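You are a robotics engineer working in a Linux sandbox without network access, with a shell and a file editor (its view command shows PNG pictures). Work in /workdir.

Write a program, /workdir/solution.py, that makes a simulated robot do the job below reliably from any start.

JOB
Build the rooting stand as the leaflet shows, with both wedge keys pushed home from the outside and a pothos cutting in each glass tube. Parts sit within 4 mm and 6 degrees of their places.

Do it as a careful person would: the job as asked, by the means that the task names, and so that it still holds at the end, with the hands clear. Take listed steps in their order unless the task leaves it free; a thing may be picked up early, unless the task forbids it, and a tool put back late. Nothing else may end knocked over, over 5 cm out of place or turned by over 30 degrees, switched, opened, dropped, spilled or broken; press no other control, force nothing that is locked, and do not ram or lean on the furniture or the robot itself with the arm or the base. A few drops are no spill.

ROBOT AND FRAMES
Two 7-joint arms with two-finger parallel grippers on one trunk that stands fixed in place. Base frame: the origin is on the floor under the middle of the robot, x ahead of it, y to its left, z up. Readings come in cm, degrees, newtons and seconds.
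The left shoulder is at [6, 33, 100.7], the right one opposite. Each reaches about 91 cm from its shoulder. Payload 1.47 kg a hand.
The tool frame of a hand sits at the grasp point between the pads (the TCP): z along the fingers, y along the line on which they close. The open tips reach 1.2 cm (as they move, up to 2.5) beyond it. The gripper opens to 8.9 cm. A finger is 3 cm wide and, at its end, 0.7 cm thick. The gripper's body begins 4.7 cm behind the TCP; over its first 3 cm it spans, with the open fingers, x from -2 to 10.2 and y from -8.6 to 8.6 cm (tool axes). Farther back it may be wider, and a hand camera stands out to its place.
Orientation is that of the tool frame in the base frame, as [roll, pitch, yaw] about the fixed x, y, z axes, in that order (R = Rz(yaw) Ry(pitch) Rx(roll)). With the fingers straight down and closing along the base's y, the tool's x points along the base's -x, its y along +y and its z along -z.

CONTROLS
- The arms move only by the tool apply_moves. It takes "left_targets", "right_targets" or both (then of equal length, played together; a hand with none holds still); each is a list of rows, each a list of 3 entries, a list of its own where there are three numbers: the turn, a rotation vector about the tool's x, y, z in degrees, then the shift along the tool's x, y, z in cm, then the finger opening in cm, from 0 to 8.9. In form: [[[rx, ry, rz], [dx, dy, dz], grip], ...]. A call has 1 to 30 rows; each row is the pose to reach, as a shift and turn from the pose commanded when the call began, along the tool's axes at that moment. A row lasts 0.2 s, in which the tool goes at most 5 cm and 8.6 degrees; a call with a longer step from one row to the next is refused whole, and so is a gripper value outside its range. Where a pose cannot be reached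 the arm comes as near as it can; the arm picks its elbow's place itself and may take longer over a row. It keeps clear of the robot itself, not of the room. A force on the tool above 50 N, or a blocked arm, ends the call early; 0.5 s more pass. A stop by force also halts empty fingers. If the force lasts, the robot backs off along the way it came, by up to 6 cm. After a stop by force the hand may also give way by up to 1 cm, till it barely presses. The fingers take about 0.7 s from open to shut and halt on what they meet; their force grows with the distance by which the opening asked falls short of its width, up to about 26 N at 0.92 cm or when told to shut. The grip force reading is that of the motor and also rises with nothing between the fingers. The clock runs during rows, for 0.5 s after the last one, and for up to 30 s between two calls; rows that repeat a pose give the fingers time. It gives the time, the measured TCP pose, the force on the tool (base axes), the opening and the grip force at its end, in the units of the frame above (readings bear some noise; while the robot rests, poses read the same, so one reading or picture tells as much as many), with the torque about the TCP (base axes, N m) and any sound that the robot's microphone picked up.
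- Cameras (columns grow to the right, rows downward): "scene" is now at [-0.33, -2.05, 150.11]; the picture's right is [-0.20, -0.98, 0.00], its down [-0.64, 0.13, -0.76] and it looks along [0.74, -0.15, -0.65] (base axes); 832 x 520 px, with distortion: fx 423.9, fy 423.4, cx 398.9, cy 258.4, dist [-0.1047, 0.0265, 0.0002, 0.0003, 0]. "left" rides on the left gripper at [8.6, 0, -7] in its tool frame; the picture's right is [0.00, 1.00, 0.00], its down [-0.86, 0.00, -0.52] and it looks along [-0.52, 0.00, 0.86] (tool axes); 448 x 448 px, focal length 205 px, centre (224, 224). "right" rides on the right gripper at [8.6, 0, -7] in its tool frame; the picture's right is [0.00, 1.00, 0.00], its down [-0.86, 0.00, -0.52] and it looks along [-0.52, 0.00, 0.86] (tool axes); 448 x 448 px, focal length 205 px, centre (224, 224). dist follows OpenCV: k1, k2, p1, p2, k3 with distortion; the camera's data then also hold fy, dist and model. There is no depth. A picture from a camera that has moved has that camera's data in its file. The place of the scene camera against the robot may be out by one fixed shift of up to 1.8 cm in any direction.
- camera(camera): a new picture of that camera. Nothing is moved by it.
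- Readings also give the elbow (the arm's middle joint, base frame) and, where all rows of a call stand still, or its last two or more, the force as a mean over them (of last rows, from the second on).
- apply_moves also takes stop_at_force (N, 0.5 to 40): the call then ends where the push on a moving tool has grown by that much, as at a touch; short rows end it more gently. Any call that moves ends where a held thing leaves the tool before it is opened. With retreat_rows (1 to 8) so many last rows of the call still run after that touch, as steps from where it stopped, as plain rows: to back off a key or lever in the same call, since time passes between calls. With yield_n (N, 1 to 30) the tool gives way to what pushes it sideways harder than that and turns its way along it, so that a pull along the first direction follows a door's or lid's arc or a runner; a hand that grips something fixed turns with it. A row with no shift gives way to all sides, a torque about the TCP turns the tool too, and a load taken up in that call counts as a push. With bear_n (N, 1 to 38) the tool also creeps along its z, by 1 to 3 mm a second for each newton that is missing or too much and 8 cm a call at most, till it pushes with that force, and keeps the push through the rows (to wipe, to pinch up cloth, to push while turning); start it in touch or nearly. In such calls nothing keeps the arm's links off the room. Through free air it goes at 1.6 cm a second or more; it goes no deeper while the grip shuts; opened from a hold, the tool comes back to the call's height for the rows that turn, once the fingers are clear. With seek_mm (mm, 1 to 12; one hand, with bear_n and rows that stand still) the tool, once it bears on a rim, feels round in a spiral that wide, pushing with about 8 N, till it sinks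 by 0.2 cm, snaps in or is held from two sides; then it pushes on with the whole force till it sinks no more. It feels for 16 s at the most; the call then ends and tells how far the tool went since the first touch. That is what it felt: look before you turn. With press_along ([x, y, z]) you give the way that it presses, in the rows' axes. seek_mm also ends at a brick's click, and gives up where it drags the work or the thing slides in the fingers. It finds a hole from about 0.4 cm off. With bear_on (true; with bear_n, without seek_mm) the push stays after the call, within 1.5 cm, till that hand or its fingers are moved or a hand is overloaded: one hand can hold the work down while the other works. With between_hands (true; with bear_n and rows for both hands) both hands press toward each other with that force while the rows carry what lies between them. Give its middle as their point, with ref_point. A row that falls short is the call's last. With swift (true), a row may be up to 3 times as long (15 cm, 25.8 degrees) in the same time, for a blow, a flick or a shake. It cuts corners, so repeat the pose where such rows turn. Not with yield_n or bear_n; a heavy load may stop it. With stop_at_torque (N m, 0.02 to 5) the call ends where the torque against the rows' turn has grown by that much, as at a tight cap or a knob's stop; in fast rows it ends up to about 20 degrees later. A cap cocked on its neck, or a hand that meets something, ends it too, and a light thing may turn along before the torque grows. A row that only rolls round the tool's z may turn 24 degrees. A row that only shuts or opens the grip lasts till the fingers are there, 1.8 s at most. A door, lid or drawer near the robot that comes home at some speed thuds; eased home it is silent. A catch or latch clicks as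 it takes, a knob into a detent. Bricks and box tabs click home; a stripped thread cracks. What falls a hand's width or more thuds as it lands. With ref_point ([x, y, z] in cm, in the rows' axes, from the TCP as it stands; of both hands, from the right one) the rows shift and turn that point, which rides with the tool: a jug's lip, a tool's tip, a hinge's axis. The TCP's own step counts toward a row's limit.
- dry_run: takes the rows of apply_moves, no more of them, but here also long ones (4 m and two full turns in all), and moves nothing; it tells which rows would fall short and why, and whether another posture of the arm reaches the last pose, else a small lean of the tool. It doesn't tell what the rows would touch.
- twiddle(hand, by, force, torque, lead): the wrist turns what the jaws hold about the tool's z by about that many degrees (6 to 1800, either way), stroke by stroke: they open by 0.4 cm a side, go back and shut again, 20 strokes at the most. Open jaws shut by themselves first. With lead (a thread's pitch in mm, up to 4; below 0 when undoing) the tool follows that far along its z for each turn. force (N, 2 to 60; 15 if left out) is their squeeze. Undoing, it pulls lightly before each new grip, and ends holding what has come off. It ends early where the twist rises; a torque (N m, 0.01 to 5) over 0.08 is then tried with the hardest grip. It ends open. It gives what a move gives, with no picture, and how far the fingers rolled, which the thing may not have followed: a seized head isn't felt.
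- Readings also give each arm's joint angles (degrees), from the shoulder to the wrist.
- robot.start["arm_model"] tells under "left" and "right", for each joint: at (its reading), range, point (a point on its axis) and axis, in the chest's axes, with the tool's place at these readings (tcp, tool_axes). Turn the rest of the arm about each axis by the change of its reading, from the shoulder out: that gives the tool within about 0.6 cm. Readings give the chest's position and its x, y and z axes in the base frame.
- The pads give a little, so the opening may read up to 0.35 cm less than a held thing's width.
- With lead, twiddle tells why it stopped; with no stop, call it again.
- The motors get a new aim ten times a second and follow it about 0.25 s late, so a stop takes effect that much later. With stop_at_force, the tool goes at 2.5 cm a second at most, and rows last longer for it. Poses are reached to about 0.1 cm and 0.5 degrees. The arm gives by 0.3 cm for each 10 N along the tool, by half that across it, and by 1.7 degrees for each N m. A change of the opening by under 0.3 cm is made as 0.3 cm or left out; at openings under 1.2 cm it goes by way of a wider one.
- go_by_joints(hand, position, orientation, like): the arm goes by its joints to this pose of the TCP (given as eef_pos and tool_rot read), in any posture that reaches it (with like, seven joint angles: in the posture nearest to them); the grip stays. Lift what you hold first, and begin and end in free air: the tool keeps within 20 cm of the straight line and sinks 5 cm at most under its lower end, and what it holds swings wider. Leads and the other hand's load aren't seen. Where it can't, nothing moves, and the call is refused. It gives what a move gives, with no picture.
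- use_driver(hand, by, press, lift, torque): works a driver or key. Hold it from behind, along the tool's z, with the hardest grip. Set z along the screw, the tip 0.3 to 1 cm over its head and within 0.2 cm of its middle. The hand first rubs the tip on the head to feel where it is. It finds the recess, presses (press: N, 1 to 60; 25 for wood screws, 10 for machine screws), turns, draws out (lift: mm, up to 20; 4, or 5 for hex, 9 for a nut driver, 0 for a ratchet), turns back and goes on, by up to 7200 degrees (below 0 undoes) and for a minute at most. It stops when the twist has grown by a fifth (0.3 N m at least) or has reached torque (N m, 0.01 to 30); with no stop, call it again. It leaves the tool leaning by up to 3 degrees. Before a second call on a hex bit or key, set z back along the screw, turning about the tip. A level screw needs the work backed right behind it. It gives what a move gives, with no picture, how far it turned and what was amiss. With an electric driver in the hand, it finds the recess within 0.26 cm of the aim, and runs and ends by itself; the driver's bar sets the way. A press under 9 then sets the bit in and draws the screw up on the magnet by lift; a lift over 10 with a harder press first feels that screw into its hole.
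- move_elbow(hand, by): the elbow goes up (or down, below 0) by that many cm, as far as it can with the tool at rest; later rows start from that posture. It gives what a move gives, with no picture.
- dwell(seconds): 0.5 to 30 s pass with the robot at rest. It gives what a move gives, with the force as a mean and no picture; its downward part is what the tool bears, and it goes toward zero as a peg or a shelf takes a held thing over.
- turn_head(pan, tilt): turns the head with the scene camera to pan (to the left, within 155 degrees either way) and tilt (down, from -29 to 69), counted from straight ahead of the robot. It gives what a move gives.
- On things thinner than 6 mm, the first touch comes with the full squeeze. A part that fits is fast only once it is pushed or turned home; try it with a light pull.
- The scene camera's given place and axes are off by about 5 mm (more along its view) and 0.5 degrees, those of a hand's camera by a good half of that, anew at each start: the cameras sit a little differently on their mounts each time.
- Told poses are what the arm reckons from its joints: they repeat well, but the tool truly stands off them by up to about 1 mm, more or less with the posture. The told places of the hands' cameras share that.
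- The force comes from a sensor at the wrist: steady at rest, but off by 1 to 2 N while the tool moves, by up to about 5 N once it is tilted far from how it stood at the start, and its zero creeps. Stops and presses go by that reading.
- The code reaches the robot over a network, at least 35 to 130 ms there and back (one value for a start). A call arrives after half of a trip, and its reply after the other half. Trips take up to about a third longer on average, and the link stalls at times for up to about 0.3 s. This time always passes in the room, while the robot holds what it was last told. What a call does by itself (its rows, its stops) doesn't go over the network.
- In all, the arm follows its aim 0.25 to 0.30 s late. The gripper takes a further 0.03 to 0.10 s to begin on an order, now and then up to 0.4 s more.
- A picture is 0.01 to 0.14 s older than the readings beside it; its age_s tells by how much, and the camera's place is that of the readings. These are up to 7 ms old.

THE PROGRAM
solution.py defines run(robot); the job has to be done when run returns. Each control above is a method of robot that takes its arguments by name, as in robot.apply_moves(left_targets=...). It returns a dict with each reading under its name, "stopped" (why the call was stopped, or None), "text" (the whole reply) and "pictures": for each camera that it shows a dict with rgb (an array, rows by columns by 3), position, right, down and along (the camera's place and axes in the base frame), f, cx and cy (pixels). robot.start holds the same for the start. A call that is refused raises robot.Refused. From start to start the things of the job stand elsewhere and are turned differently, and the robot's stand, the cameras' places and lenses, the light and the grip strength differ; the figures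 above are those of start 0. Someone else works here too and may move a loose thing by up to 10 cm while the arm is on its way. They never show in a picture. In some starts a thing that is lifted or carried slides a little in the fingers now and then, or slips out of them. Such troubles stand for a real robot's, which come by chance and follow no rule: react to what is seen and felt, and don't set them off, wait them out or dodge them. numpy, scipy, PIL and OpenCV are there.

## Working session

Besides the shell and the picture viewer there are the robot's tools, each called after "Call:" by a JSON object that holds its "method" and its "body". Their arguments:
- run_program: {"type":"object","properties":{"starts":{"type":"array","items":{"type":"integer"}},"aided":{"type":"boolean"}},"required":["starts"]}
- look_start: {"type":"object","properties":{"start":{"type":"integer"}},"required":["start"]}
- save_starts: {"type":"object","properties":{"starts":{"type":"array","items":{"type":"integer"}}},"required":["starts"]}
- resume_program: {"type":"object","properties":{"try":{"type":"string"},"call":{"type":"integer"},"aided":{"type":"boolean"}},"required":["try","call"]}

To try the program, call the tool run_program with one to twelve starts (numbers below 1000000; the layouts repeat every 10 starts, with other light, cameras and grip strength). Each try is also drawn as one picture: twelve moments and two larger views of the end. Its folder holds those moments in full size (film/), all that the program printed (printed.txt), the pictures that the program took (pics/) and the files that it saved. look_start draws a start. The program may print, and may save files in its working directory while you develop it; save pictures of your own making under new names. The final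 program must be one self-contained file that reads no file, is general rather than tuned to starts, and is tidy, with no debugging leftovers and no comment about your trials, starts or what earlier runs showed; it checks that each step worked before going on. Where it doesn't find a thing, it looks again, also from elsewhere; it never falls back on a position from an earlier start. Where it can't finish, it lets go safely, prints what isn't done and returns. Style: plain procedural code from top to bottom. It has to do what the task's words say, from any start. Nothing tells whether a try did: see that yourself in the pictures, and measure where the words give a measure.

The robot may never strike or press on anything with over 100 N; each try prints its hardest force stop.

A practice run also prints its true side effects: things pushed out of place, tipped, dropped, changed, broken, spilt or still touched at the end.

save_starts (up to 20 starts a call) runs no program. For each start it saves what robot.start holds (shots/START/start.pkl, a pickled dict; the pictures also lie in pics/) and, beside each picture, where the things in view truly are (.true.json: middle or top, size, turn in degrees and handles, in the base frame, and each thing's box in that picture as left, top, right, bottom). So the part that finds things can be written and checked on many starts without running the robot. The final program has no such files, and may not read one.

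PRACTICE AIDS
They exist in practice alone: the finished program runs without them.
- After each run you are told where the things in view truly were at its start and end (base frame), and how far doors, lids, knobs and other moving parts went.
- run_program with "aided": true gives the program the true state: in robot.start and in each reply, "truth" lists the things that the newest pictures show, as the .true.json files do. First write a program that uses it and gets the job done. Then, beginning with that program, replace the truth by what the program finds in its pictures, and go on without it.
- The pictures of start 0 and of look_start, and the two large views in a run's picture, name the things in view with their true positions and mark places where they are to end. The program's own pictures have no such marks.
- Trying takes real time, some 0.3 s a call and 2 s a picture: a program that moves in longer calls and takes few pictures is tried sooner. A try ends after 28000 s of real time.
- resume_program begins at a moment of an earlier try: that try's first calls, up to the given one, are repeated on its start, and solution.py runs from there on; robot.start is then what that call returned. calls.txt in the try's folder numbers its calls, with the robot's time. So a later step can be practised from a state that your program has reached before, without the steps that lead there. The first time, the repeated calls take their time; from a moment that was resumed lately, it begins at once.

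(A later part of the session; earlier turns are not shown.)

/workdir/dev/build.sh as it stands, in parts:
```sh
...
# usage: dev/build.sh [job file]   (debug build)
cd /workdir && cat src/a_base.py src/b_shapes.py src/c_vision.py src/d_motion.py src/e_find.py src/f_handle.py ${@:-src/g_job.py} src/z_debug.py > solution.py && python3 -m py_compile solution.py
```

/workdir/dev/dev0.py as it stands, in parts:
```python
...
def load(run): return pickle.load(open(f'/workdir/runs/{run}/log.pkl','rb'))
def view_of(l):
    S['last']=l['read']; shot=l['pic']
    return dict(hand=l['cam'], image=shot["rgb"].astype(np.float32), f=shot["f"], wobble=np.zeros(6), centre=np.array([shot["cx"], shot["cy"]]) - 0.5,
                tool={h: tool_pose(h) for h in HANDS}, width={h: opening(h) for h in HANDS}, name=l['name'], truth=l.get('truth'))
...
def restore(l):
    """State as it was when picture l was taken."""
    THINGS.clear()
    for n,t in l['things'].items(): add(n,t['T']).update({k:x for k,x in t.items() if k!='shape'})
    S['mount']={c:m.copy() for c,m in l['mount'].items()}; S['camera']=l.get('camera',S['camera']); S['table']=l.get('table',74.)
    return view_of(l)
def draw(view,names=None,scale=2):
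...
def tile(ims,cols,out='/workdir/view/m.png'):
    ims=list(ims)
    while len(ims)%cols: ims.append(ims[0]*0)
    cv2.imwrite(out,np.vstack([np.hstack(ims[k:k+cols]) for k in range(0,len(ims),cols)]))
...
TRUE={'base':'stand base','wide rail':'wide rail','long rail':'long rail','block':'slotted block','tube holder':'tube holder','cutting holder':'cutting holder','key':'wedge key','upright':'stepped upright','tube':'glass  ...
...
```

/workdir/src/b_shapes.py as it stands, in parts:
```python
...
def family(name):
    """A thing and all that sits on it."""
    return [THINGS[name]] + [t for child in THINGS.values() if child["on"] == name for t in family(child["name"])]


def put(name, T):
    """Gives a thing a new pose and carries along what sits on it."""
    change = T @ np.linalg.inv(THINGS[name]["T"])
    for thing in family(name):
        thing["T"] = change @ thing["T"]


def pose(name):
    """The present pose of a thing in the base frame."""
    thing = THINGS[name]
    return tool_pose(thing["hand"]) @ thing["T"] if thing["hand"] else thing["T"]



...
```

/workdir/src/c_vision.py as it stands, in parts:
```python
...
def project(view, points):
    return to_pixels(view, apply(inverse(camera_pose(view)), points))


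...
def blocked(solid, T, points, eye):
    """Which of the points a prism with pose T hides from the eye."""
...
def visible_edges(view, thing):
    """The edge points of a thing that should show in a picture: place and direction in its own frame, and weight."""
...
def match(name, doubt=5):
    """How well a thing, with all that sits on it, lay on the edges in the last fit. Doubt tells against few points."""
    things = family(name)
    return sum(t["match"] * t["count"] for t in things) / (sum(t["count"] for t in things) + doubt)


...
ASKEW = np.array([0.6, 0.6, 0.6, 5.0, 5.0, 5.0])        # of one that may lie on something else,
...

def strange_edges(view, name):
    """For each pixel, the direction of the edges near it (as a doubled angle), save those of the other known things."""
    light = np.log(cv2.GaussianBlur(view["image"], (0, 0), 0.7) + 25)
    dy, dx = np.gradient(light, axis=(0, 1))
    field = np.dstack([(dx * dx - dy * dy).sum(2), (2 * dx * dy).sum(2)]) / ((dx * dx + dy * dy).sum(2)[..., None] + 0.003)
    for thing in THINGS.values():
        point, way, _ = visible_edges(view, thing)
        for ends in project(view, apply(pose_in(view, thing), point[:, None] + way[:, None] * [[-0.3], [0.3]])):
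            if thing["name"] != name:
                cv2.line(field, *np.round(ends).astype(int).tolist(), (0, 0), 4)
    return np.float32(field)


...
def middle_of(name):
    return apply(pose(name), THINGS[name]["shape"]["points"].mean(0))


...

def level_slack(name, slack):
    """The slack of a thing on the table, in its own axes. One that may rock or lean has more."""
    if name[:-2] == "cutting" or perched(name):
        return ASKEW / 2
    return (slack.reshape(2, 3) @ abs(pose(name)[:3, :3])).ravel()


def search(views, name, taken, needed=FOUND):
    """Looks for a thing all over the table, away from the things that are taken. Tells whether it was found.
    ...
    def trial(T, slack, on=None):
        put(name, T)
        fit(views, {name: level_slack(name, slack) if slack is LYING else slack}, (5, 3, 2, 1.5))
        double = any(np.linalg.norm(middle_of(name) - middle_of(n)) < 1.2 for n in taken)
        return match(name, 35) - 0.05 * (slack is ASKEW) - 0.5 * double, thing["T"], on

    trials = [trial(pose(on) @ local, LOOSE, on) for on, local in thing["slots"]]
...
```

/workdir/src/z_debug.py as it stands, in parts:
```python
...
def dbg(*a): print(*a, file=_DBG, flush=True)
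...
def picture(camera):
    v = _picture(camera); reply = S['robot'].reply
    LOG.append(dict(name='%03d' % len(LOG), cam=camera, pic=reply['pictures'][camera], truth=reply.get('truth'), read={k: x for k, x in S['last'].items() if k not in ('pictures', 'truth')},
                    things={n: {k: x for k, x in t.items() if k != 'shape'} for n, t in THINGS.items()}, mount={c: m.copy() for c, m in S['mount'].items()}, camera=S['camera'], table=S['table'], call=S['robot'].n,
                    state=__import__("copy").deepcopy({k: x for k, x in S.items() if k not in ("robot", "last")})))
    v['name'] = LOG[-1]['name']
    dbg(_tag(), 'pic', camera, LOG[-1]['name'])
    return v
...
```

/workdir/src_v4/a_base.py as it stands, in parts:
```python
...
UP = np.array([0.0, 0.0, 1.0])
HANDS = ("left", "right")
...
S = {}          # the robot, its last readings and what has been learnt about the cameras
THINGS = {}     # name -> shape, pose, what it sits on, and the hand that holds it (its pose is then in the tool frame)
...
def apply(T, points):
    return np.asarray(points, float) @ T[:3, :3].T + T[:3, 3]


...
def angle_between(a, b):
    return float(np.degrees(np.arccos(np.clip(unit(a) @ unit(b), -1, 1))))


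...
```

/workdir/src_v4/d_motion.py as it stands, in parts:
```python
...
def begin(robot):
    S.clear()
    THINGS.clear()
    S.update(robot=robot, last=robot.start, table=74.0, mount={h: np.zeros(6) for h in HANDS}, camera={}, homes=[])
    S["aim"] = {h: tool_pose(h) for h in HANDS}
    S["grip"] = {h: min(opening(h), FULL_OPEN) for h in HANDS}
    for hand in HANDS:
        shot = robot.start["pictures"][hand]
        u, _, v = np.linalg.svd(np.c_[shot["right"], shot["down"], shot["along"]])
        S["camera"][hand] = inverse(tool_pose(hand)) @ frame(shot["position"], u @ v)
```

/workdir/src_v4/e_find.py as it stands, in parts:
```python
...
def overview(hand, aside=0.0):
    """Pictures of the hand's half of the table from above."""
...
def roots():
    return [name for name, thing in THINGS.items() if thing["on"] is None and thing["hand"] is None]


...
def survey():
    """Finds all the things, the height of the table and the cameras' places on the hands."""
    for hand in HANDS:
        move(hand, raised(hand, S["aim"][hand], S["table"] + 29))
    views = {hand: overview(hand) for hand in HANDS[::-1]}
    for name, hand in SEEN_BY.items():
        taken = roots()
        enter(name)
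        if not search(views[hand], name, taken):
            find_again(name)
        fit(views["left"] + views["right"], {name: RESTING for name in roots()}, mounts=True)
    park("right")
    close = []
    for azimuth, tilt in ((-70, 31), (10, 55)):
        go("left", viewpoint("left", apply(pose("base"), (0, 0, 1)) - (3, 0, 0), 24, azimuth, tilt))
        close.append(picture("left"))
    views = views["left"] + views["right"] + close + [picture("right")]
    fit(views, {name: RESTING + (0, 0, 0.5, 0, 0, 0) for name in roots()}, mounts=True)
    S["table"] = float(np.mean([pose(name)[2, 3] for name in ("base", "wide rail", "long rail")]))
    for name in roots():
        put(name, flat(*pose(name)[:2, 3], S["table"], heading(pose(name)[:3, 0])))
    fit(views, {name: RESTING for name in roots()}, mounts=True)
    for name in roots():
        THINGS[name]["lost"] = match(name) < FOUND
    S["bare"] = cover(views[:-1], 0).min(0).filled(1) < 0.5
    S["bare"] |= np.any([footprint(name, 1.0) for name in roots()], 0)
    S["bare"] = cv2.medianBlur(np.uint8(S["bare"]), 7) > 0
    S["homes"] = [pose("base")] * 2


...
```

View /workdir/view/m.png

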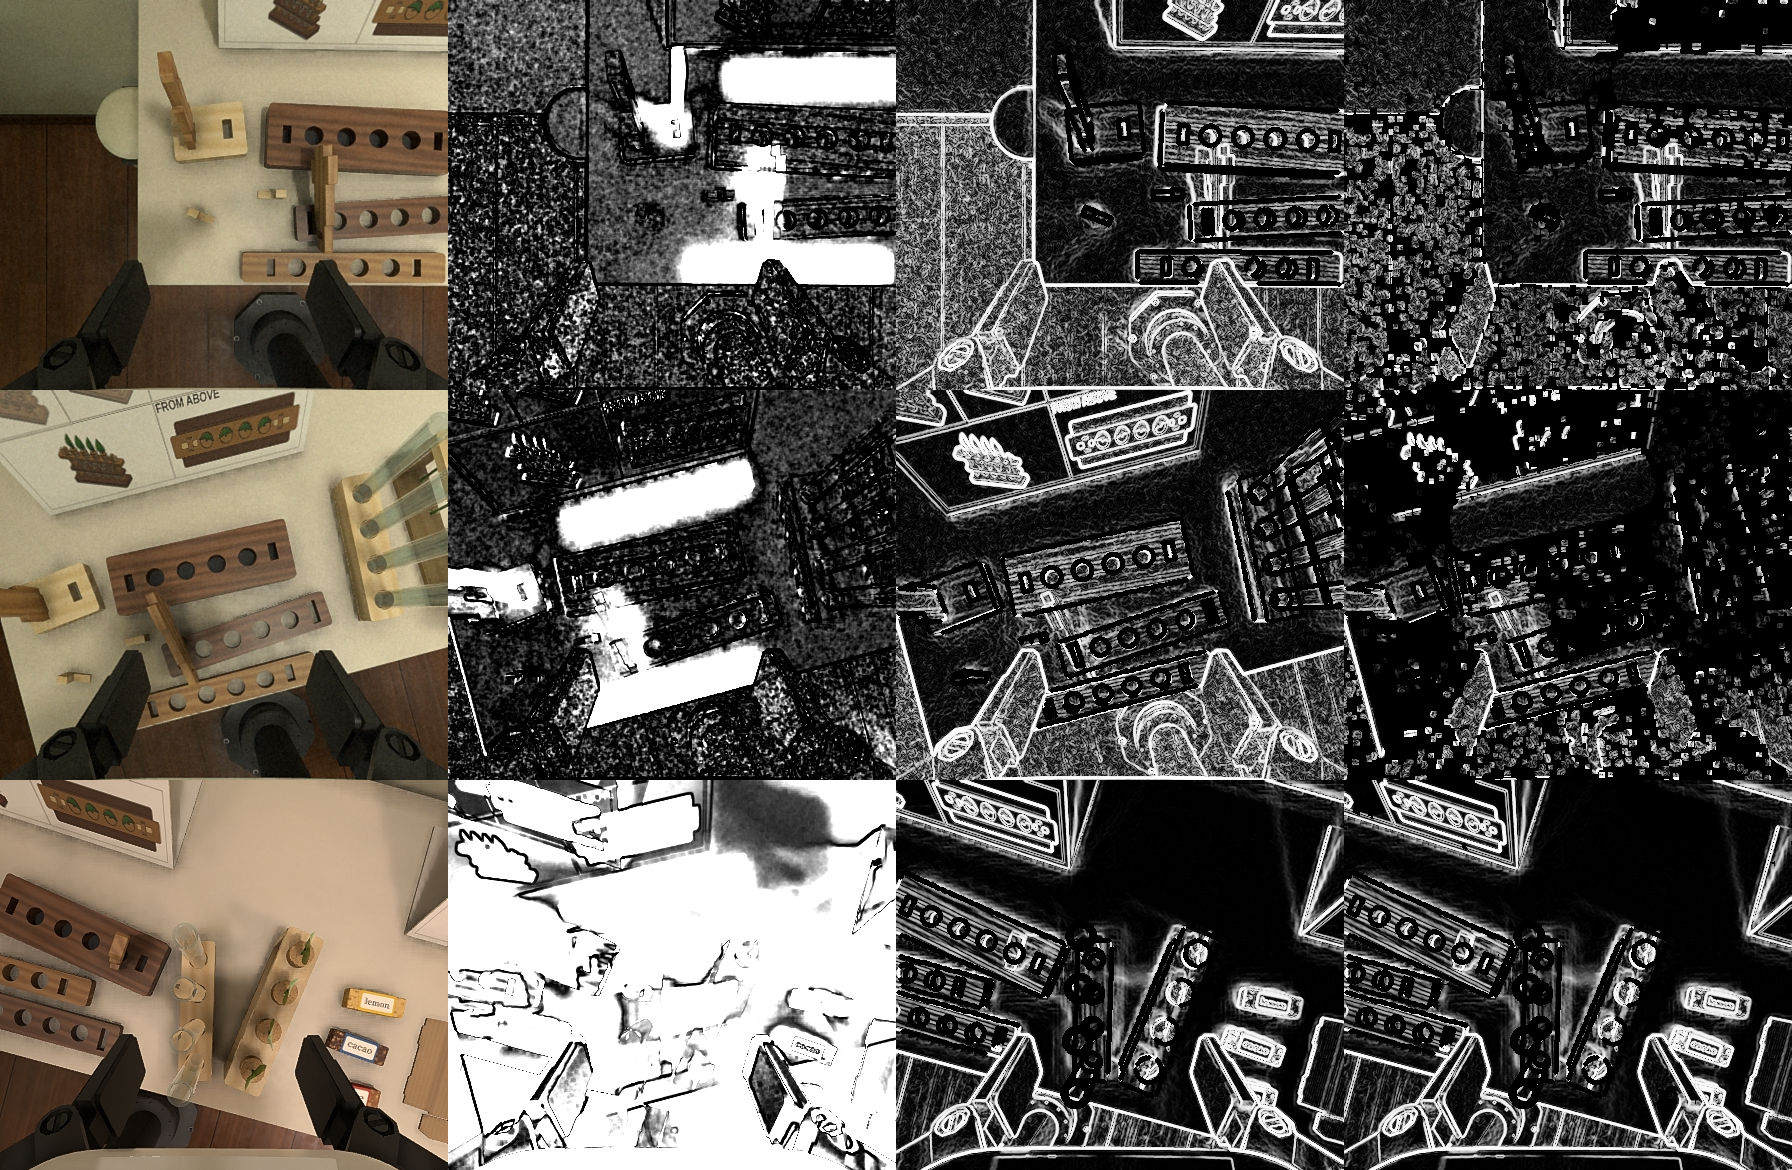

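```bash
cd /workdir && python3 - <<'EOF'
def sub(p,old,new):
    s=open(p).read(); assert old in s,(p,old); open(p,'w').write(s.replace(old,new))
sub('src/c_vision.py','''def strange_edges(view, name):
    """For each pixel, the direction of the edges near it (as a doubled angle), save those of the other known things."""
    light = np.log(cv2.GaussianBlur(view["image"], (0, 0), 0.7) + 25)
    dy, dx = np.gradient(light, axis=(0, 1))
    field = np.dstack([(dx * dx - dy * dy).sum(2), (2 * dx * dy).sum(2)]) / ((dx * dx + dy * dy).sum(2)[..., None] + 0.003)
''','''def brightness(view):
    return np.log(cv2.GaussianBlur(view["image"], (0, 0), 0.7) + 25)


def changed(view):
    """For each pixel, up to 1, how much it differs from the survey's picture from the same place, if there is one."""
    for first in S["surveyed"]:
        if abs(first["tool"][first["hand"]] - view["tool"][view["hand"]]).max() < 0.3:
            now, then, near = brightness(view), brightness(first), np.ones((3, 3))
            change = np.maximum(now - cv2.dilate(then, near), cv2.erode(then, near) - now).clip(0).sum(2)
            return cv2.dilate(np.clip(cv2.GaussianBlur(change, (0, 0), 2) * 5 - 0.6, 0.1, 1), np.ones((7, 7)))
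    return 1.0


def strange_edges(view, name):
    """For each pixel, the direction of new edges near it (as a doubled angle), save those of the other known things."""
    dy, dx = np.gradient(brightness(view), axis=(0, 1))
    weight = changed(view) / ((dx * dx + dy * dy).sum(2) + 0.003)
    field = np.dstack([(dx * dx - dy * dy).sum(2) * weight, (2 * dx * dy).sum(2) * weight])
''')
sub('src/e_find.py','''    views = {hand: overview(hand) for hand in HANDS[::-1]}
''','''    views = {hand: overview(hand) for hand in HANDS[::-1]}
    S["surveyed"] = views["left"] + views["right"]
''')
sub('src/z_debug.py','not in ("robot", "last")})))','not in ("robot", "last", "surveyed")})))')
EOF
cat > dev/drops.py <<'EOF'
# drops.py prefixes [repeats] : first search after each logged loss, with and without the change map
import os; os.environ['OMP_NUM_THREADS']='1'
exec(open('/workdir/dev/dev0.py').read()); exec(open('/workdir/src/g_job.py').read())
import glob, multiprocessing as mp; cv2.setNumThreads(1)
def cases(run):
    L=load(run); out=[]; seen=set()
    for k,l in enumerate(L[:-3]):
        for n,t in l['things'].items():
            if t['lost'] and not L[k-1]['things'].get(n,{}).get('lost',True) and (k>9): out.append((run,k,n))
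    return out
def work(c):
    run,k,name=c; L=load(run); out='%s %s %d:'%(run[-3:],name,k)
    n=6 if all(l['things'][name]['lost'] for l in L[k:k+6]) else 3
    first=[view_of(l) for l in L[:6]]; V=[view_of(l) for l in L[k:k+n]]
    for use in ([],first):
        out+='  |'
        for r in range(int(sys.argv[2])):
            restore(L[k]); S['bare']=L[k]['state']['bare']; S['surveyed']=use
            ok=search(V,name,[x for x in roots() if x!=name],0.0); t=THINGS[name]; f=t['shape']; m=apply(t['T'],(f['low']+f['high'])/2)
            tr=[x for v in V for x in v['truth'] if x['name']==TRUE[name.rstrip(' 1234')]]; b=min(tr,key=lambda x:np.linalg.norm(m-x['centre']))
            out+=' %.2f%s'%(S['trials'][0][0],'+' if np.linalg.norm(m-b['centre'])<1.5 else '-')
    return out+' n%d %s %s'%(n,b['centre'],b['tilt'])
C=[c for p in sys.argv[1].split(',') for f in sorted(glob.glob(f'/workdir/runs/{p}*')) for c in cases(f.split('/')[-1])]
with mp.Pool(2) as p:
    for o in p.imap(work,C): print(o,flush=True)
EOF
time python3 dev/drops.py 020,023,024 2
```

```text
t90 upright 2 25:  | 0.72+ 0.71+  | 0.71+ 0.72+ n3 [77.8, 18.6, 76.1] 100
t92 upright 1 18:  | 0.34- 0.35-  | 0.46- 0.56- n6 [69.0, -5.3, 81.9] 27
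t93 upright 2 30:  | 0.71+ 0.72+  | 0.69+ 0.65+ n3 [71.0, 24.7, 76.7] 88
t93 key 2 53:  | 0.71+ 0.71+  | 0.71+ 0.71+ n3 [56.4, 5.8, 75.2] 0
t93 tube 3 83:  | 0.57+ 0.57+  | 0.57+ 0.73- n6 [70.0, 6.9, 81.5] 0
t93 cutting 1 104:  | 0.66+ 0.61+  | 0.66+ 0.65+ n3 [65.8, -20.4, 76.8] 67
120 long rail 12:  | 0.93+ 0.93+  | 0.93+ 0.93+ n3 [77.0, 2.0, 74.7] 0
120 wide rail 37:  | 0.89+ 0.89+  | 0.89+ 0.89+ n3 [56.6, 4.6, 74.6] 0
120 cutting 2 99:  | 0.60+ 0.60+  | 0.60+ 0.60+ n6 [56.2, -23.0, 75.6] 116
121 upright 2 25:  | 0.72+ 0.73+  | 0.72+ 0.72+ n3 [71.6, 17.5, 76.6] 75
121 wide rail 38:  | 0.87+ 0.87+  | 0.87+ 0.87+ n3 [55.3, 8.9, 74.7] 0
121 cutting 3 105:  | 0.48- 0.49-  | 0.65+ 0.64+ n6 [67.9, -13.7, 75.6] 116
122 long rail 12:  | 0.88+ 0.88+  | 0.88+ 0.88+ n3 [61.3, 16.7, 74.7] 0
122 wide rail 32:  | 0.87+ 0.87+  | 0.87+ 0.87+ n3 [55.5, 7.7, 74.6] 0
122 tube 1 67:  | 0.74+ 0.74+  | 0.74+ 0.74+ n3 [55.8, -18.5, 81.3] 0
124 long rail 12:  | 0.78+ 0.78+  | 0.78+ 0.78+ n3 [71.7, -0.8, 77.4] 1
124 upright 2 31:  | 0.74+ 0.75+  | 0.69+ 0.39- n3 [72.3, 18.8, 76.7] 74
124 cutting 2 100:  | 0.74+ 0.73+  | 0.74+ 0.74+ n6 [54.5, -5.0, 75.6] 90
127 long rail 12:  | 0.78+ 0.77+  | 0.78+ 0.78+ n3 [57.3, 8.5, 76.0] 0
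127 upright 1 24:  | 0.46- 0.41-  | 0.77+ 0.77+ n6 [61.0, 14.2, 77.9] 102
128 long rail 12:  | 0.79+ 0.79+  | 0.79+ 0.79+ n3 [62.0, 3.2, 75.5] 19
128 long rail 18:  | 0.78+ 0.78+  | 0.80+ 0.79+ n6 [58.1, 3.0, 76.0] 0
128 key 2 59:  | 0.64+ 0.64+  | 0.64+ 0.64+ n3 [68.4, 22.7, 75.2] 0
128 key 1 77:  | 0.48+ 0.81+  | 0.81+ 0.81+ n3 [58.5, 13.8, 76.0] 90
128 tube 3 109:  | 0.62+ 0.61+  | 0.62+ 0.61+ n6 [62.9, -10.4, 80.7] 0
130 upright 2 23:  | 0.73+ 0.73+  | 0.73+ 0.73+ n3 [71.5, 32.1, 81.7] 0
130 key 1 60:  | 0.75+ 0.75+  | 0.75+ 0.75+ n3 [70.3, 20.6, 88.1] 0
130 tube 1 74:  | 0.52- 0.55-  | 0.43- 0.59- n3 [70.1, 13.5, 81.6] 0
130 cutting 4 109:  | 0.56+ 0.56+  | 0.66- 0.56+ n6 [77.8, -31.8, 82.4] 0
133 upright 2 32:  | 0.72+ 0.72+  | 0.72+ 0.72+ n3 [70.5, 15.7, 82.3] 0
133 key 2 51:  | 0.77+ 0.78+  | 0.77+ 0.78+ n3 [58.9, -9.4, 74.6] 90
135 wide rail 32:  | 0.88+ 0.88+  | 0.88+ 0.88+ n3 [62.1, 5.2, 74.6] 0
135 long rail 44:  | 0.90+ 0.90+  | 0.90+ 0.90+ n3 [61.4, 5.7, 74.7] 0
135 key 2 69:  | 0.50+ 0.75+  | 0.74+ 0.74+ n3 [70.1, 19.9, 88.1] 0
135 cutting 2 110:  | 0.42+ 0.42+  | 0.42+ 0.42+ n3 [70.2, 8.2, 89.3] 0
136 upright 1 29:  | 0.76+ 0.39-  | 0.56+ 0.76+ n6 [72.3, 7.5, 83.8] 0
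136 wide rail 57:  | 0.84+ 0.84+  | 0.84+ 0.84+ n3 [61.8, 7.3, 74.7] 0
136 long rail 69:  | 0.79+ 0.79+  | 0.79+ 0.79+ n3 [71.2, 7.3, 86.2] 0
136 cutting 4 128:  | 0.68+ 0.68+  | 0.68+ 0.68+ n6 [76.2, -25.2, 82.4] 0
139 wide rail 32:  | 0.55+ 0.55+  | 0.55+ 0.55+ n3 [71.8, 8.3, 80.5] 0
139 long rail 36:  | 0.86+ 0.86+  | 0.86+ 0.86+ n3 [51.3, 0.5, 74.7] 0
139 key 1 59:  | 0.72+ 0.72+  | 0.72+ 0.72+ n3 [59.1, 22.8, 75.2] 0
139 key 1 64:  | 0.81+ 0.81+  | 0.81+ 0.81+ n6 [59.1, 22.8, 75.2] 0
139 tube 4 99:  | 0.50+ 0.50+  | 0.50+ 0.50+ n3 [71.9, 1.0, 81.5] 0
139 tube 4 101:  | 0.47+ 0.47+  | 0.47+ 0.47+ n3 [71.9, 1.0, 81.5] 0
real	5m23.095s
user	9m55.561s
sys	0m40.557s
```

```bash
cd /workdir && cat > /tmp/t.py <<'EOF'
import os; os.environ['OMP_NUM_THREADS']='1'
exec(open('/workdir/dev/dev0.py').read()); exec(open('/workdir/src/g_job.py').read())
import multiprocessing as mp; cv2.setNumThreads(1)
def work(c):
    run,k,name=c; L=load(run); first=[view_of(l) for l in L[:6]]; V=[view_of(l) for l in L[k:k+6]]; best=(0,)
    for r in range(4):
        restore(L[k]); S['bare']=L[k]['state']['bare']; S['surveyed']=first; t=THINGS[name]; t['slots']=[]
        search(V,name,[x for x in roots() if x!=name],0.0)
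        if S['trials'][0][0]>best[0]: best=(S['trials'][0][0],t['T'])
    put(name,best[1]); print(c,best[0],middle_of(name),angle_between(pose(name)[:3,2],UP),[len(visible_edges(v,t)[0]) for v in V])
    out=[]
    for v in sorted(V,key=lambda v:-len(visible_edges(v,t)[0]))[:4]:
        px=project(v,middle_of(name)[None])[0]; im=np.pad(draw(v,[name],2),((200,200),(200,200),(0,0))); x,y=np.clip((px*2+200).astype(int),150,1140); out.append(im[y-150:y+150,x-150:x+150])
    return out
with mp.Pool(2) as p: tile(sum(p.map(work,[('024_start130',109,'cutting 4'),('020_start92',18,'upright 1')]),[]),4)
EOF
python3 /tmp/t.py
```

```text
('024_start130', 109, 'cutting 4') 0.36 [67.37 -0.82 75.47] 114.61658923366986 [10, 7, 12, 9, 7, 0]
('020_start92', 18, 'upright 1') 0.54 [61.72 10.43 74.61] 89.98312149415013 [6, 44, 47, 47, 38, 32]
```

View /workdir/view/m.png

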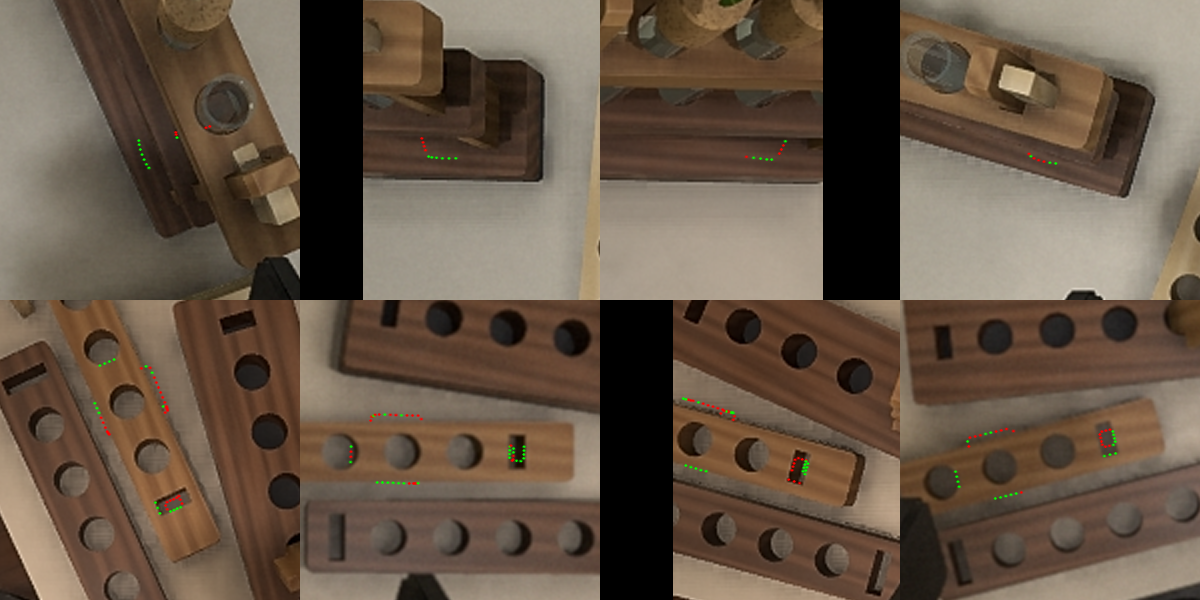

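```bash
cd /workdir && python3 - <<'EOF'
def sub(p,old,new):
    s=open(p).read(); assert old in s,(p,old); open(p,'w').write(s.replace(old,new))
sub('src/c_vision.py','''        double = any(np.linalg.norm(middle_of(name) - middle_of(n)) < 1.2 for n in taken)
        return match(name, 35) - 0.05 * (slack is ASKEW) - 0.5 * double, thing["T"], on
''','''        return match(name, 35) - 0.05 * (slack is ASKEW) - 0.5 * overlaps(name), thing["T"], on
''')
sub('src/c_vision.py','''def level_slack(name, slack):''','''def overlaps(name):
    """Whether a thing would take up the room of another."""
    core = 0.3 * middle_of(name) + 0.7 * apply(pose(name), THINGS[name]["shape"]["points"])
    others = set(THINGS) - {thing["name"] for thing in family(name)}
    inside = sum(blocked(solid, pose(n), core, core + 0.01).mean() for n in others for solid in THINGS[n]["shape"]["prisms"])
    return inside > 0.15 or any(np.linalg.norm(middle_of(name) - middle_of(n)) < 1.2 for n in others)


def level_slack(name, slack):''')
sub('dev/drops.py',"and (k>9): out","and k>9 and abs(l['read'][l['cam']+'_grip_width']-8.9)<.2: out")
EOF
time python3 dev/drops.py 020,023,024 2 | grep -v rail
```

```text
t90 upright 2 25:  | 0.72+ 0.71+  | 0.72+ 0.72+ n3 [77.8, 18.6, 76.1] 100
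t92 upright 1 18:  | 0.32- 0.30-  | 0.32- 0.45+ n6 [69.0, -5.3, 81.9] 27
t93 upright 2 30:  | 0.68+ 0.66+  | 0.71+ 0.71+ n3 [71.0, 24.7, 76.7] 88
t93 key 2 53:  | 0.71+ 0.71+  | 0.71+ 0.71+ n3 [56.4, 5.8, 75.2] 0
t93 tube 3 83:  | 0.57+ 0.57+  | 0.57+ 0.57+ n6 [63.4, -16.6, 81.3] 0
t93 cutting 1 104:  | 0.60+ 0.66+  | 0.60+ 0.66+ n3 [65.8, -20.4, 76.8] 67
120 cutting 2 99:  | 0.60+ 0.60+  | 0.60+ 0.60+ n6 [56.2, -23.0, 75.6] 116
121 upright 2 25:  | 0.69+ 0.76+  | 0.73+ 0.62+ n3 [71.6, 17.5, 76.6] 75
121 cutting 3 105:  | 0.50+ 0.54-  | 0.54+ 0.65+ n6 [67.9, -13.7, 75.6] 116
122 tube 1 67:  | 0.74+ 0.74+  | 0.74+ 0.74+ n3 [55.8, -18.5, 81.3] 0
124 upright 2 31:  | 0.78+ 0.31-  | 0.78+ 0.78+ n3 [72.3, 18.8, 76.7] 74
124 cutting 2 100:  | 0.74+ 0.74+  | 0.73+ 0.74+ n6 [54.5, -5.0, 75.6] 90
127 upright 1 24:  | 0.30- 0.35-  | 0.77+ 0.37- n6 [61.0, 14.2, 77.9] 102
128 key 2 59:  | 0.64+ 0.64+  | 0.64+ 0.64+ n3 [68.4, 22.7, 75.2] 0
128 key 1 77:  | 0.45+ 0.45+  | 0.81+ 0.81+ n3 [58.5, 13.8, 76.0] 90
128 tube 3 109:  | 0.61+ 0.61+  | 0.61+ 0.62+ n6 [62.9, -10.4, 80.7] 0
130 upright 2 23:  | 0.73+ 0.73+  | 0.73+ 0.73+ n3 [71.5, 32.1, 81.7] 0
130 key 1 60:  | 0.75+ 0.75+  | 0.75+ 0.75+ n3 [70.3, 20.6, 88.1] 0
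130 cutting 4 109:  | 0.34- 0.28-  | 0.28- 0.36- n6 [69.9, 4.0, 89.3] 0
133 key 2 51:  | 0.77+ 0.77+  | 0.78+ 0.78+ n3 [58.9, -9.4, 74.6] 90
135 key 2 69:  | 0.74+ 0.74+  | 0.75+ 0.74+ n3 [70.1, 19.9, 88.1] 0
136 upright 1 29:  | 0.76+ 0.33-  | 0.30- 0.76+ n6 [72.3, 7.5, 83.8] 0
136 cutting 4 128:  | 0.33- 0.37-  | 0.41- 0.34- n6 [76.2, -25.2, 82.4] 0
139 key 1 59:  | 0.72+ 0.72+  | 0.72+ 0.72+ n3 [59.1, 22.8, 75.2] 0
139 key 1 64:  | 0.81+ 0.81+  | 0.81+ 0.81+ n6 [59.1, 22.8, 75.2] 0
real	5m11.063s
user	9m15.322s
sys	0m36.654s
```

```bash
cd /workdir && python3 - <<'EOF'
def sub(p,old,new):
    s=open(p).read(); assert old in s,(p,old); open(p,'w').write(s.replace(old,new))
sub('src/c_vision.py','- 0.5 * overlaps(name), thing','- 0.5 * (not on and overlaps(name)), thing')
sub('src/d_motion.py','camera={}, homes=[])','camera={}, homes=[])')
EOF
timeout 550 python3 dev/surv.py 021 022 023 024
```

```text
00  b0.92/0.65 w0.91/0.56 l0.95/0.71 b0.79/0.31 t0.59/0.27 c0.72/0.45 k0.79/0.53(227) k0.79/0.54(148)  min 0.61
01  b0.93/0.64 w0.91/0.67 l0.95/0.65 b0.84/0.34 t0.79/0.42 c0.81/0.57 k0.77/0.52(225) k0.77/0.53(221)  min 0.80
02  b0.75/0.49 w0.92/0.63 l0.95/0.78 b0.86/0.39 t0.64/0.28 c0.69/0.48 k0.84/0.58(269) k0.79/0.54(148)  min 0.69
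03  b0.77/0.54 w0.86/0.52 l0.93/0.69 b0.73/0.26 t0.76/0.30 c0.78/0.54 k0.74/0.61(226) k0.61/0.42(131)  min 0.71
04  b0.92/0.68 w0.88/0.45 l0.94/0.71 b0.77/0.30 t0.75/0.35 c0.79/0.51 k0.74/0.52(143) k0.70/0.53(139)  min 0.73
05  b0.93/0.60 w0.93/0.57 l0.95/0.71 b0.84/0.30 t0.74/0.33 c0.79/0.45 k0.74/0.56(149) k0.71/0.50(159)  min 0.71
06  b0.93/0.61 w0.91/0.54 l0.96/0.72 b0.80/0.27 t0.79/0.35 c0.82/0.55 k0.83/0.52(238) k0.70/0.52(154)  min 0.78
07  b0.87/0.54 w0.86/0.43 l0.94/0.75 b0.75/0.31 t0.66/0.30 c0.78/0.45 k0.83/0.68(213) k0.68/0.43(211)  min 0.64
08  b0.90/0.58 w0.88/0.56 l0.95/0.72 b0.85/0.37 t0.72/0.34 ? c0.80/0.62 k0.79/0.48(253) k0.77/0.51(183)  min 0.75
09  b0.88/0.61 w0.86/0.50 l0.94/0.70 b0.76/0.26 t0.77/0.37 c0.82/0.53 k0.79/0.44(241) k0.70/0.45(144)  min 0.73
00  b0.92/0.66 w0.91/0.56 l0.95/0.72 b0.80/0.29 t0.58/0.27 c0.73/0.52 k0.79/0.57(224) k0.73/0.51(145)  min 0.60
06  b0.93/0.58 w0.91/0.55 l0.96/0.72 b0.81/0.30 t0.79/0.37 c0.82/0.54 k0.84/0.70(238) k0.70/0.48(154)  min 0.76
13  b0.94/0.64 w0.93/0.55 l0.96/0.79 b0.85/0.38 t0.69/0.25 c0.77/0.53 k0.84/0.52(226) k0.78/0.57(131)  min 0.72
15  b0.91/0.59 w0.92/0.48 l0.95/0.77 b0.86/0.31 t0.72/0.28 c0.79/0.43 k0.74/0.52(149) k0.69/0.47(147)  min 0.72
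20  b0.93/0.65 w0.91/0.55 l0.95/0.74 b0.78/0.29 t0.73/0.31 c0.79/0.50 k0.78/0.51(242) k0.68/0.44(156)  min 0.71
21  b0.91/0.62 w0.89/0.64 l0.95/0.59 b0.78/0.32 t0.68/0.34 c0.79/0.53 k0.76/0.52(225) k0.73/0.53(218)  min 0.68
22  b0.95/0.70 w0.88/0.67 l0.96/0.72 b0.83/0.35 t0.79/0.40 c0.79/0.55 k0.83/0.59(271) k0.78/0.57(148)  min 0.79
24  b0.95/0.65 w0.90/0.55 l0.94/0.70 b0.80/0.36 t0.71/0.26 c0.77/0.47 k0.75/0.57(144) k0.74/0.57(136)  min 0.73
27  b0.94/0.66 w0.89/0.46 l0.95/0.72 b0.82/0.35 t0.72/0.32 c0.78/0.47 k0.85/0.71(217) k0.71/0.47(212)  min 0.72
28  b0.62/0.41 w0.86/0.44 l0.95/0.72 b0.81/0.32 t0.78/0.40 ? c0.78/0.51 k0.74/0.45(173) k0.70/0.42(253)  min 0.77
30  b0.93/0.66 w0.92/0.65 l0.96/0.71 b0.83/0.32 t0.76/0.34 c0.79/0.54 k0.85/0.58(234) k0.73/0.55(150)  min 0.76
33  b0.93/0.66 w0.93/0.52 l0.95/0.77 b0.84/0.32 t0.74/0.31 c0.80/0.50 k0.80/0.48(226) k0.74/0.34(115)  min 0.76
35  b0.94/0.63 w0.93/0.60 l0.95/0.70 b0.85/0.34 t0.54/0.22 c0.73/0.40 k0.74/0.52(149) k0.73/0.49(151)  min 0.60
36  b0.93/0.64 w0.91/0.59 l0.95/0.73 b0.80/0.33 t0.71/0.33 c0.80/0.52 k0.82/0.48(238) k0.74/0.49(154)  min 0.71
39  b0.94/0.65 w0.87/0.53 l0.95/0.71 b0.78/0.24 t0.62/0.26 c0.81/0.53 k0.81/0.54(247) k0.79/0.54(144)  min 0.65
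```

```bash
cd /workdir && cat > dev/final.sh <<'EOF'
#!/bin/sh
# final build: no debug lines
cd /workdir && cat src/a_base.py src/b_shapes.py src/c_vision.py src/d_motion.py src/e_find.py src/f_handle.py src/g_job.py | grep -v '# DEBUG$' | python3 -c "
import sys,re
s=sys.stdin.read()
s=re.sub(r'\n+(# -{20,} )',r'\n\n\n\1',s); s=re.sub(r'\n{4,}','\n\n\n',s)
open('${1:-solution.py}','w').write(s)" && python3 -m py_compile ${1:-solution.py}
EOF
chmod +x dev/final.sh; dev/final.sh /tmp/final.py; wc -l /tmp/final.py; awk 'length>120{print FNR": "length}' /tmp/final.py | tr '\n' ' '; python3 - <<'EOF'
import ast,re,pickle,numpy as np
s=open('/tmp/final.py').read(); t=ast.parse(s)
names=[n.name for n in t.body if isinstance(n,(ast.FunctionDef,ast.ClassDef))]+[x.id for n in t.body if isinstance(n,ast.Assign) for x in ast.walk(n.targets[0]) if isinstance(x,ast.Name)]
loads=[x.id for x in ast.walk(t) if isinstance(x,ast.Name) and isinstance(x.ctx,ast.Load)]
print('\nunused',[n for n in names if n not in loads])
for f in [n for n in ast.walk(t) if isinstance(n,ast.FunctionDef)]:
    st={x.id for x in ast.walk(f) if isinstance(x,ast.Name) and isinstance(x.ctx,ast.Store)}|{a.arg for a in f.args.args}
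    ld={x.id for x in ast.walk(f) if isinstance(x,ast.Name) and isinstance(x.ctx,ast.Load)}
    if st-ld-{'_'}: print(f.name,'unused local',st-ld-{'_'})
    if st&set(names): print(f.name,'shadows',st&set(names))
for k in range(0,20,3):
    p=pickle.load(open(f'/workdir/shots/{k}/start.pkl','rb')); print(p['chest position'],p['arm_model']['left']['point'][0],p['left_eef_pos'],p['right_eef_pos'],p['pictures']['left']['f'])
EOF
grep -n "dbg\|DEBUG\|trials'\]" /tmp/final.py
```

```text
1721 /tmp/final.py
186: 127 189: 123 406: 121 413: 123 644: 125 745: 121 830: 121 965: 122 1022: 122 1039: 123 1124: 122 1375: 144 
unused ['torque', 'run']
visible_edges shadows {'other'}
edge_geometry shadows {'along'}
nearest_edges shadows {'along'}
move shadows {'steps'}
[-0.01, 0.02, 100.69] [6.0, 33.0, 0.0] [47.5, 24.46, 99.7] [40.72, -21.97, 103.56] 205.2
[-0.0, -0.0, 100.69] [6.0, 33.0, 0.0] [35.56, 16.42, 109.38] [35.09, -60.49, 101.75] 205.2
[-0.0, 0.01, 100.7] [6.0, 33.0, 0.0] [41.38, 20.73, 103.25] [43.99, -67.99, 98.86] 205.2
[-0.0, -0.01, 100.7] [6.0, 33.0, 0.0] [43.16, 16.77, 100.13] [54.89, -24.42, 98.98] 205.2
[0.0, 0.01, 100.69] [6.0, 33.0, 0.0] [42.5, 18.27, 102.2] [41.47, -20.57, 108.96] 205.2
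[0.02, -0.01, 100.71] [6.0, 33.0, 0.0] [42.86, 17.46, 101.47] [54.18, -27.06, 100.49] 205.2
[0.01, -0.01, 100.7] [6.0, 33.0, 0.0] [43.27, 16.45, 99.66] [34.6, -61.06, 100.75] 205.2
```

```bash
cd /workdir && python3 - <<'EOF'
import glob,re,numpy as np
runs=sorted(glob.glob('runs/01[3-8]*')+glob.glob('runs/02[1-4]*')); print(len(runs))
for r in runs:
    seen={}
    try: lines=open(r+'/dbg.txt').read().split('\n')
    except: continue
    for l in lines:
        m=re.match(r'\s+held (.*?) \[(.*?)\] (\d+) \[(.*?)\] \[(.*?)\]',l)
        if m:
            d=np.array(m.group(4).split(),float); a=np.array(m.group(5).split(),float); k=seen[m.group(1)]=seen.get(m.group(1),0)+1
            if np.linalg.norm(d)>0.4 or np.linalg.norm(a)>3: print(r[5:],m.group(1),k,d,a,max(m.group(2).split()))
EOF
```

```text
51
013_start41 wide rail 3 [-0.01 -0.   -0.4 ] [ 0.    0.   -0.13] 0.95
014_start54 upright 2 1 [-0.01  0.03 -1.74] [ 0.07 -0.   -0.  ] 0.66
017_start62 key 2 4 [-0.39  0.02  0.26] [ 0.01  1.   -0.01] 0.64
018_start73 long rail 4 [-0.01  0.02 -0.46] [0.03 0.03 0.12] 0.97
018_start73 key 2 4 [-0.18 -0.03  0.06] [-0.01  3.13  0.02] 0.62
018_start73 key 1 2 [-0.15 -0.    0.01] [-0.02  3.01  0.03] 0.69
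021_start101 long rail 1 [ 0.03  0.05 -0.4 ] [0.02 0.11 0.05] 0.95
021_start102 upright 1 1 [ 0.01  0.09 -2.13] [-0.05  0.01  0.01] 0.66
021_start102 upright 2 1 [-0.   -0.01 -2.2 ] [ 0.58  0.01 -0.01] 0.70
021_start102 key 2 3 [-0.08 -0.01 -0.09] [ 0.01  3.03 -0.  ] 0.54
021_start105 key 1 4 [-0.23 -0.01 -0.02] [ 0.    3.03 -0.  ] 0.63
021_start106 key 2 2 [-0.26  0.03  0.14] [ 0.01  3.08 -0.01] 0.66
021_start106 key 2 4 [ 0.11  0.   -0.15] [-0.   -3.79  0.  ] 0.75
022_start113 key 2 4 [-0.33  0.02  0.04] [ 0.01  3.31 -0.02] 0.63
023_start121 key 2 1 [ 0.05 -0.   -0.43] [-0.    3.24  0.  ] 0.47
023_start124 key 2 3 [-0.27  0.   -0.06] [-0.    3.63 -0.  ] 0.63
023_start128 long rail 2 [-0.02  0.27 -0.36] [ 0.05  0.48 -0.12] 0.96
023_start128 key 2 1 [-0.1   0.12 -2.47] [ 0.   -0.81  0.01] 0.54
024_start130 key 2 4 [-0.37  0.04  0.28] [ 0.01  0.91 -0.02] 0.68
024_start136 upright 1 1 [ 0.01  0.11 -1.56] [-0.09  0.03  0.  ] 0.75
```

```bash
cd /workdir && awk 'length>120 && !/# DEBUG$/{print FILENAME":"FNR": "$0}' src/[a-g]*.py
```

```text
src/b_shapes.py:96:     "tube": shape(prism(circle(1.345), [circle(1.03)], TUBE_TOP - 0.05, TUBE_TOP, blind=True), prism(circle(1.06), [], 0, 0.2),
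src/b_shapes.py:99:     "cutting": shape(prism(circle(1.6), [], 0, CORK), prism(circle(0.98), [], -PLUG, 0), falls=[(0, -90, 0), (0, -115, 0)],
src/c_vision.py:182:     slack = np.concatenate(list(slacks.values()) + [WOBBLE * (len(views) > 1)] * len(views) + [MOUNT_SLACK * mounts] * 2)
src/c_vision.py:189:             seen = [(j, i, k, *visible_edges(view, t)) for j, view in enumerate(views) for k, (i, t) in enumerate(members)]
src/c_vision.py:420:     inside = sum(blocked(solid, pose(n), core, core + 0.01).mean() for n in others for solid in THINGS[n]["shape"]["prisms"])
src/d_motion.py:64:     """Poses on the straight way from one pose to another, close enough for rows. The hand swings by way of the front."""
src/d_motion.py:149:     """Takes the empty hand up, over everything, and down to a pose. The fingers get their width before it comes down."""
src/e_find.py:100:     return any(np.linalg.norm(pose("base")[:3, 3] - T[:3, 3]) > 1.5 for T in S["homes"]) and not THINGS["wide rail"]["on"]
src/e_find.py:160:     """An upright stands loosely in the block. Tells whether it shows with another lean than it had, and gives it that."""
src/f_handle.py:5: SPOTS = {"upright": [(12.9, 2.56), (7.8, 3.56)], "tube": [(12.9, 2.66), (8.0, 2.66), (3.5, 2.66)], "cutting": [(1.2, 3.2)]}
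src/f_handle.py:90:     """The fingers take a toppled key's head from above, or aslant so that they also clear the table once it is tipped."""
src/f_handle.py:344:     A toppled key is tipped back on the way, if that can be done. What stays toppled gets its top to the left, where there is room for the hand.
```

```bash
cd /workdir && ls && ls src dev && wc -l src/* && cat dev/build.sh dev/final.sh
```

```text
__pycache__
dev
pics
runs
shots
solution.py
src
src_v1
src_v2
src_v3
src_v4
start0
view
dev:
build.sh
dev0.py
dropdata.py
drops.py
events.py
explore_lib.py
fall.py
final.sh
g.sh
kin.py
lay.py
lost.py
mock.py
mont.py
post.py
pst.py
r.py
rect.py
roc.py
roc2.py
roc3.py
s.sh
see.py
slides.py
surv.py
sway.py
t1.py
t2.py
t3.py
t4.py
t5.py
t6.py
t7.py
t8.py
t9.py
t_survey.py
tr.py
v.py
z.py

src:
a_base.py
b_shapes.py
c_vision.py
d_motion.py
e_find.py
f_handle.py
g_job.py
z_debug.py
   90 src/a_base.py
  134 src/b_shapes.py
  457 src/c_vision.py
  184 src/d_motion.py
  172 src/e_find.py
  412 src/f_handle.py
  284 src/g_job.py
   50 src/z_debug.py
 1783 total
#!/bin/sh
# usage: dev/build.sh [job file]   (debug build)
cd /workdir && cat src/a_base.py src/b_shapes.py src/c_vision.py src/d_motion.py src/e_find.py src/f_handle.py ${@:-src/g_job.py} src/z_debug.py > solution.py && python3 -m py_compile solution.py
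#!/bin/sh
# final build: no debug lines
cd /workdir && cat src/a_base.py src/b_shapes.py src/c_vision.py src/d_motion.py src/e_find.py src/f_handle.py src/g_job.py | grep -v '# DEBUG$' | python3 -c "
import sys,re
s=sys.stdin.read()
s=re.sub(r'\n+(# -{20,} )',r'\n\n\n\1',s); s=re.sub(r'\n{4,}','\n\n\n',s)
open('${1:-solution.py}','w').write(s)" && python3 -m py_compile ${1:-solution.py}
```

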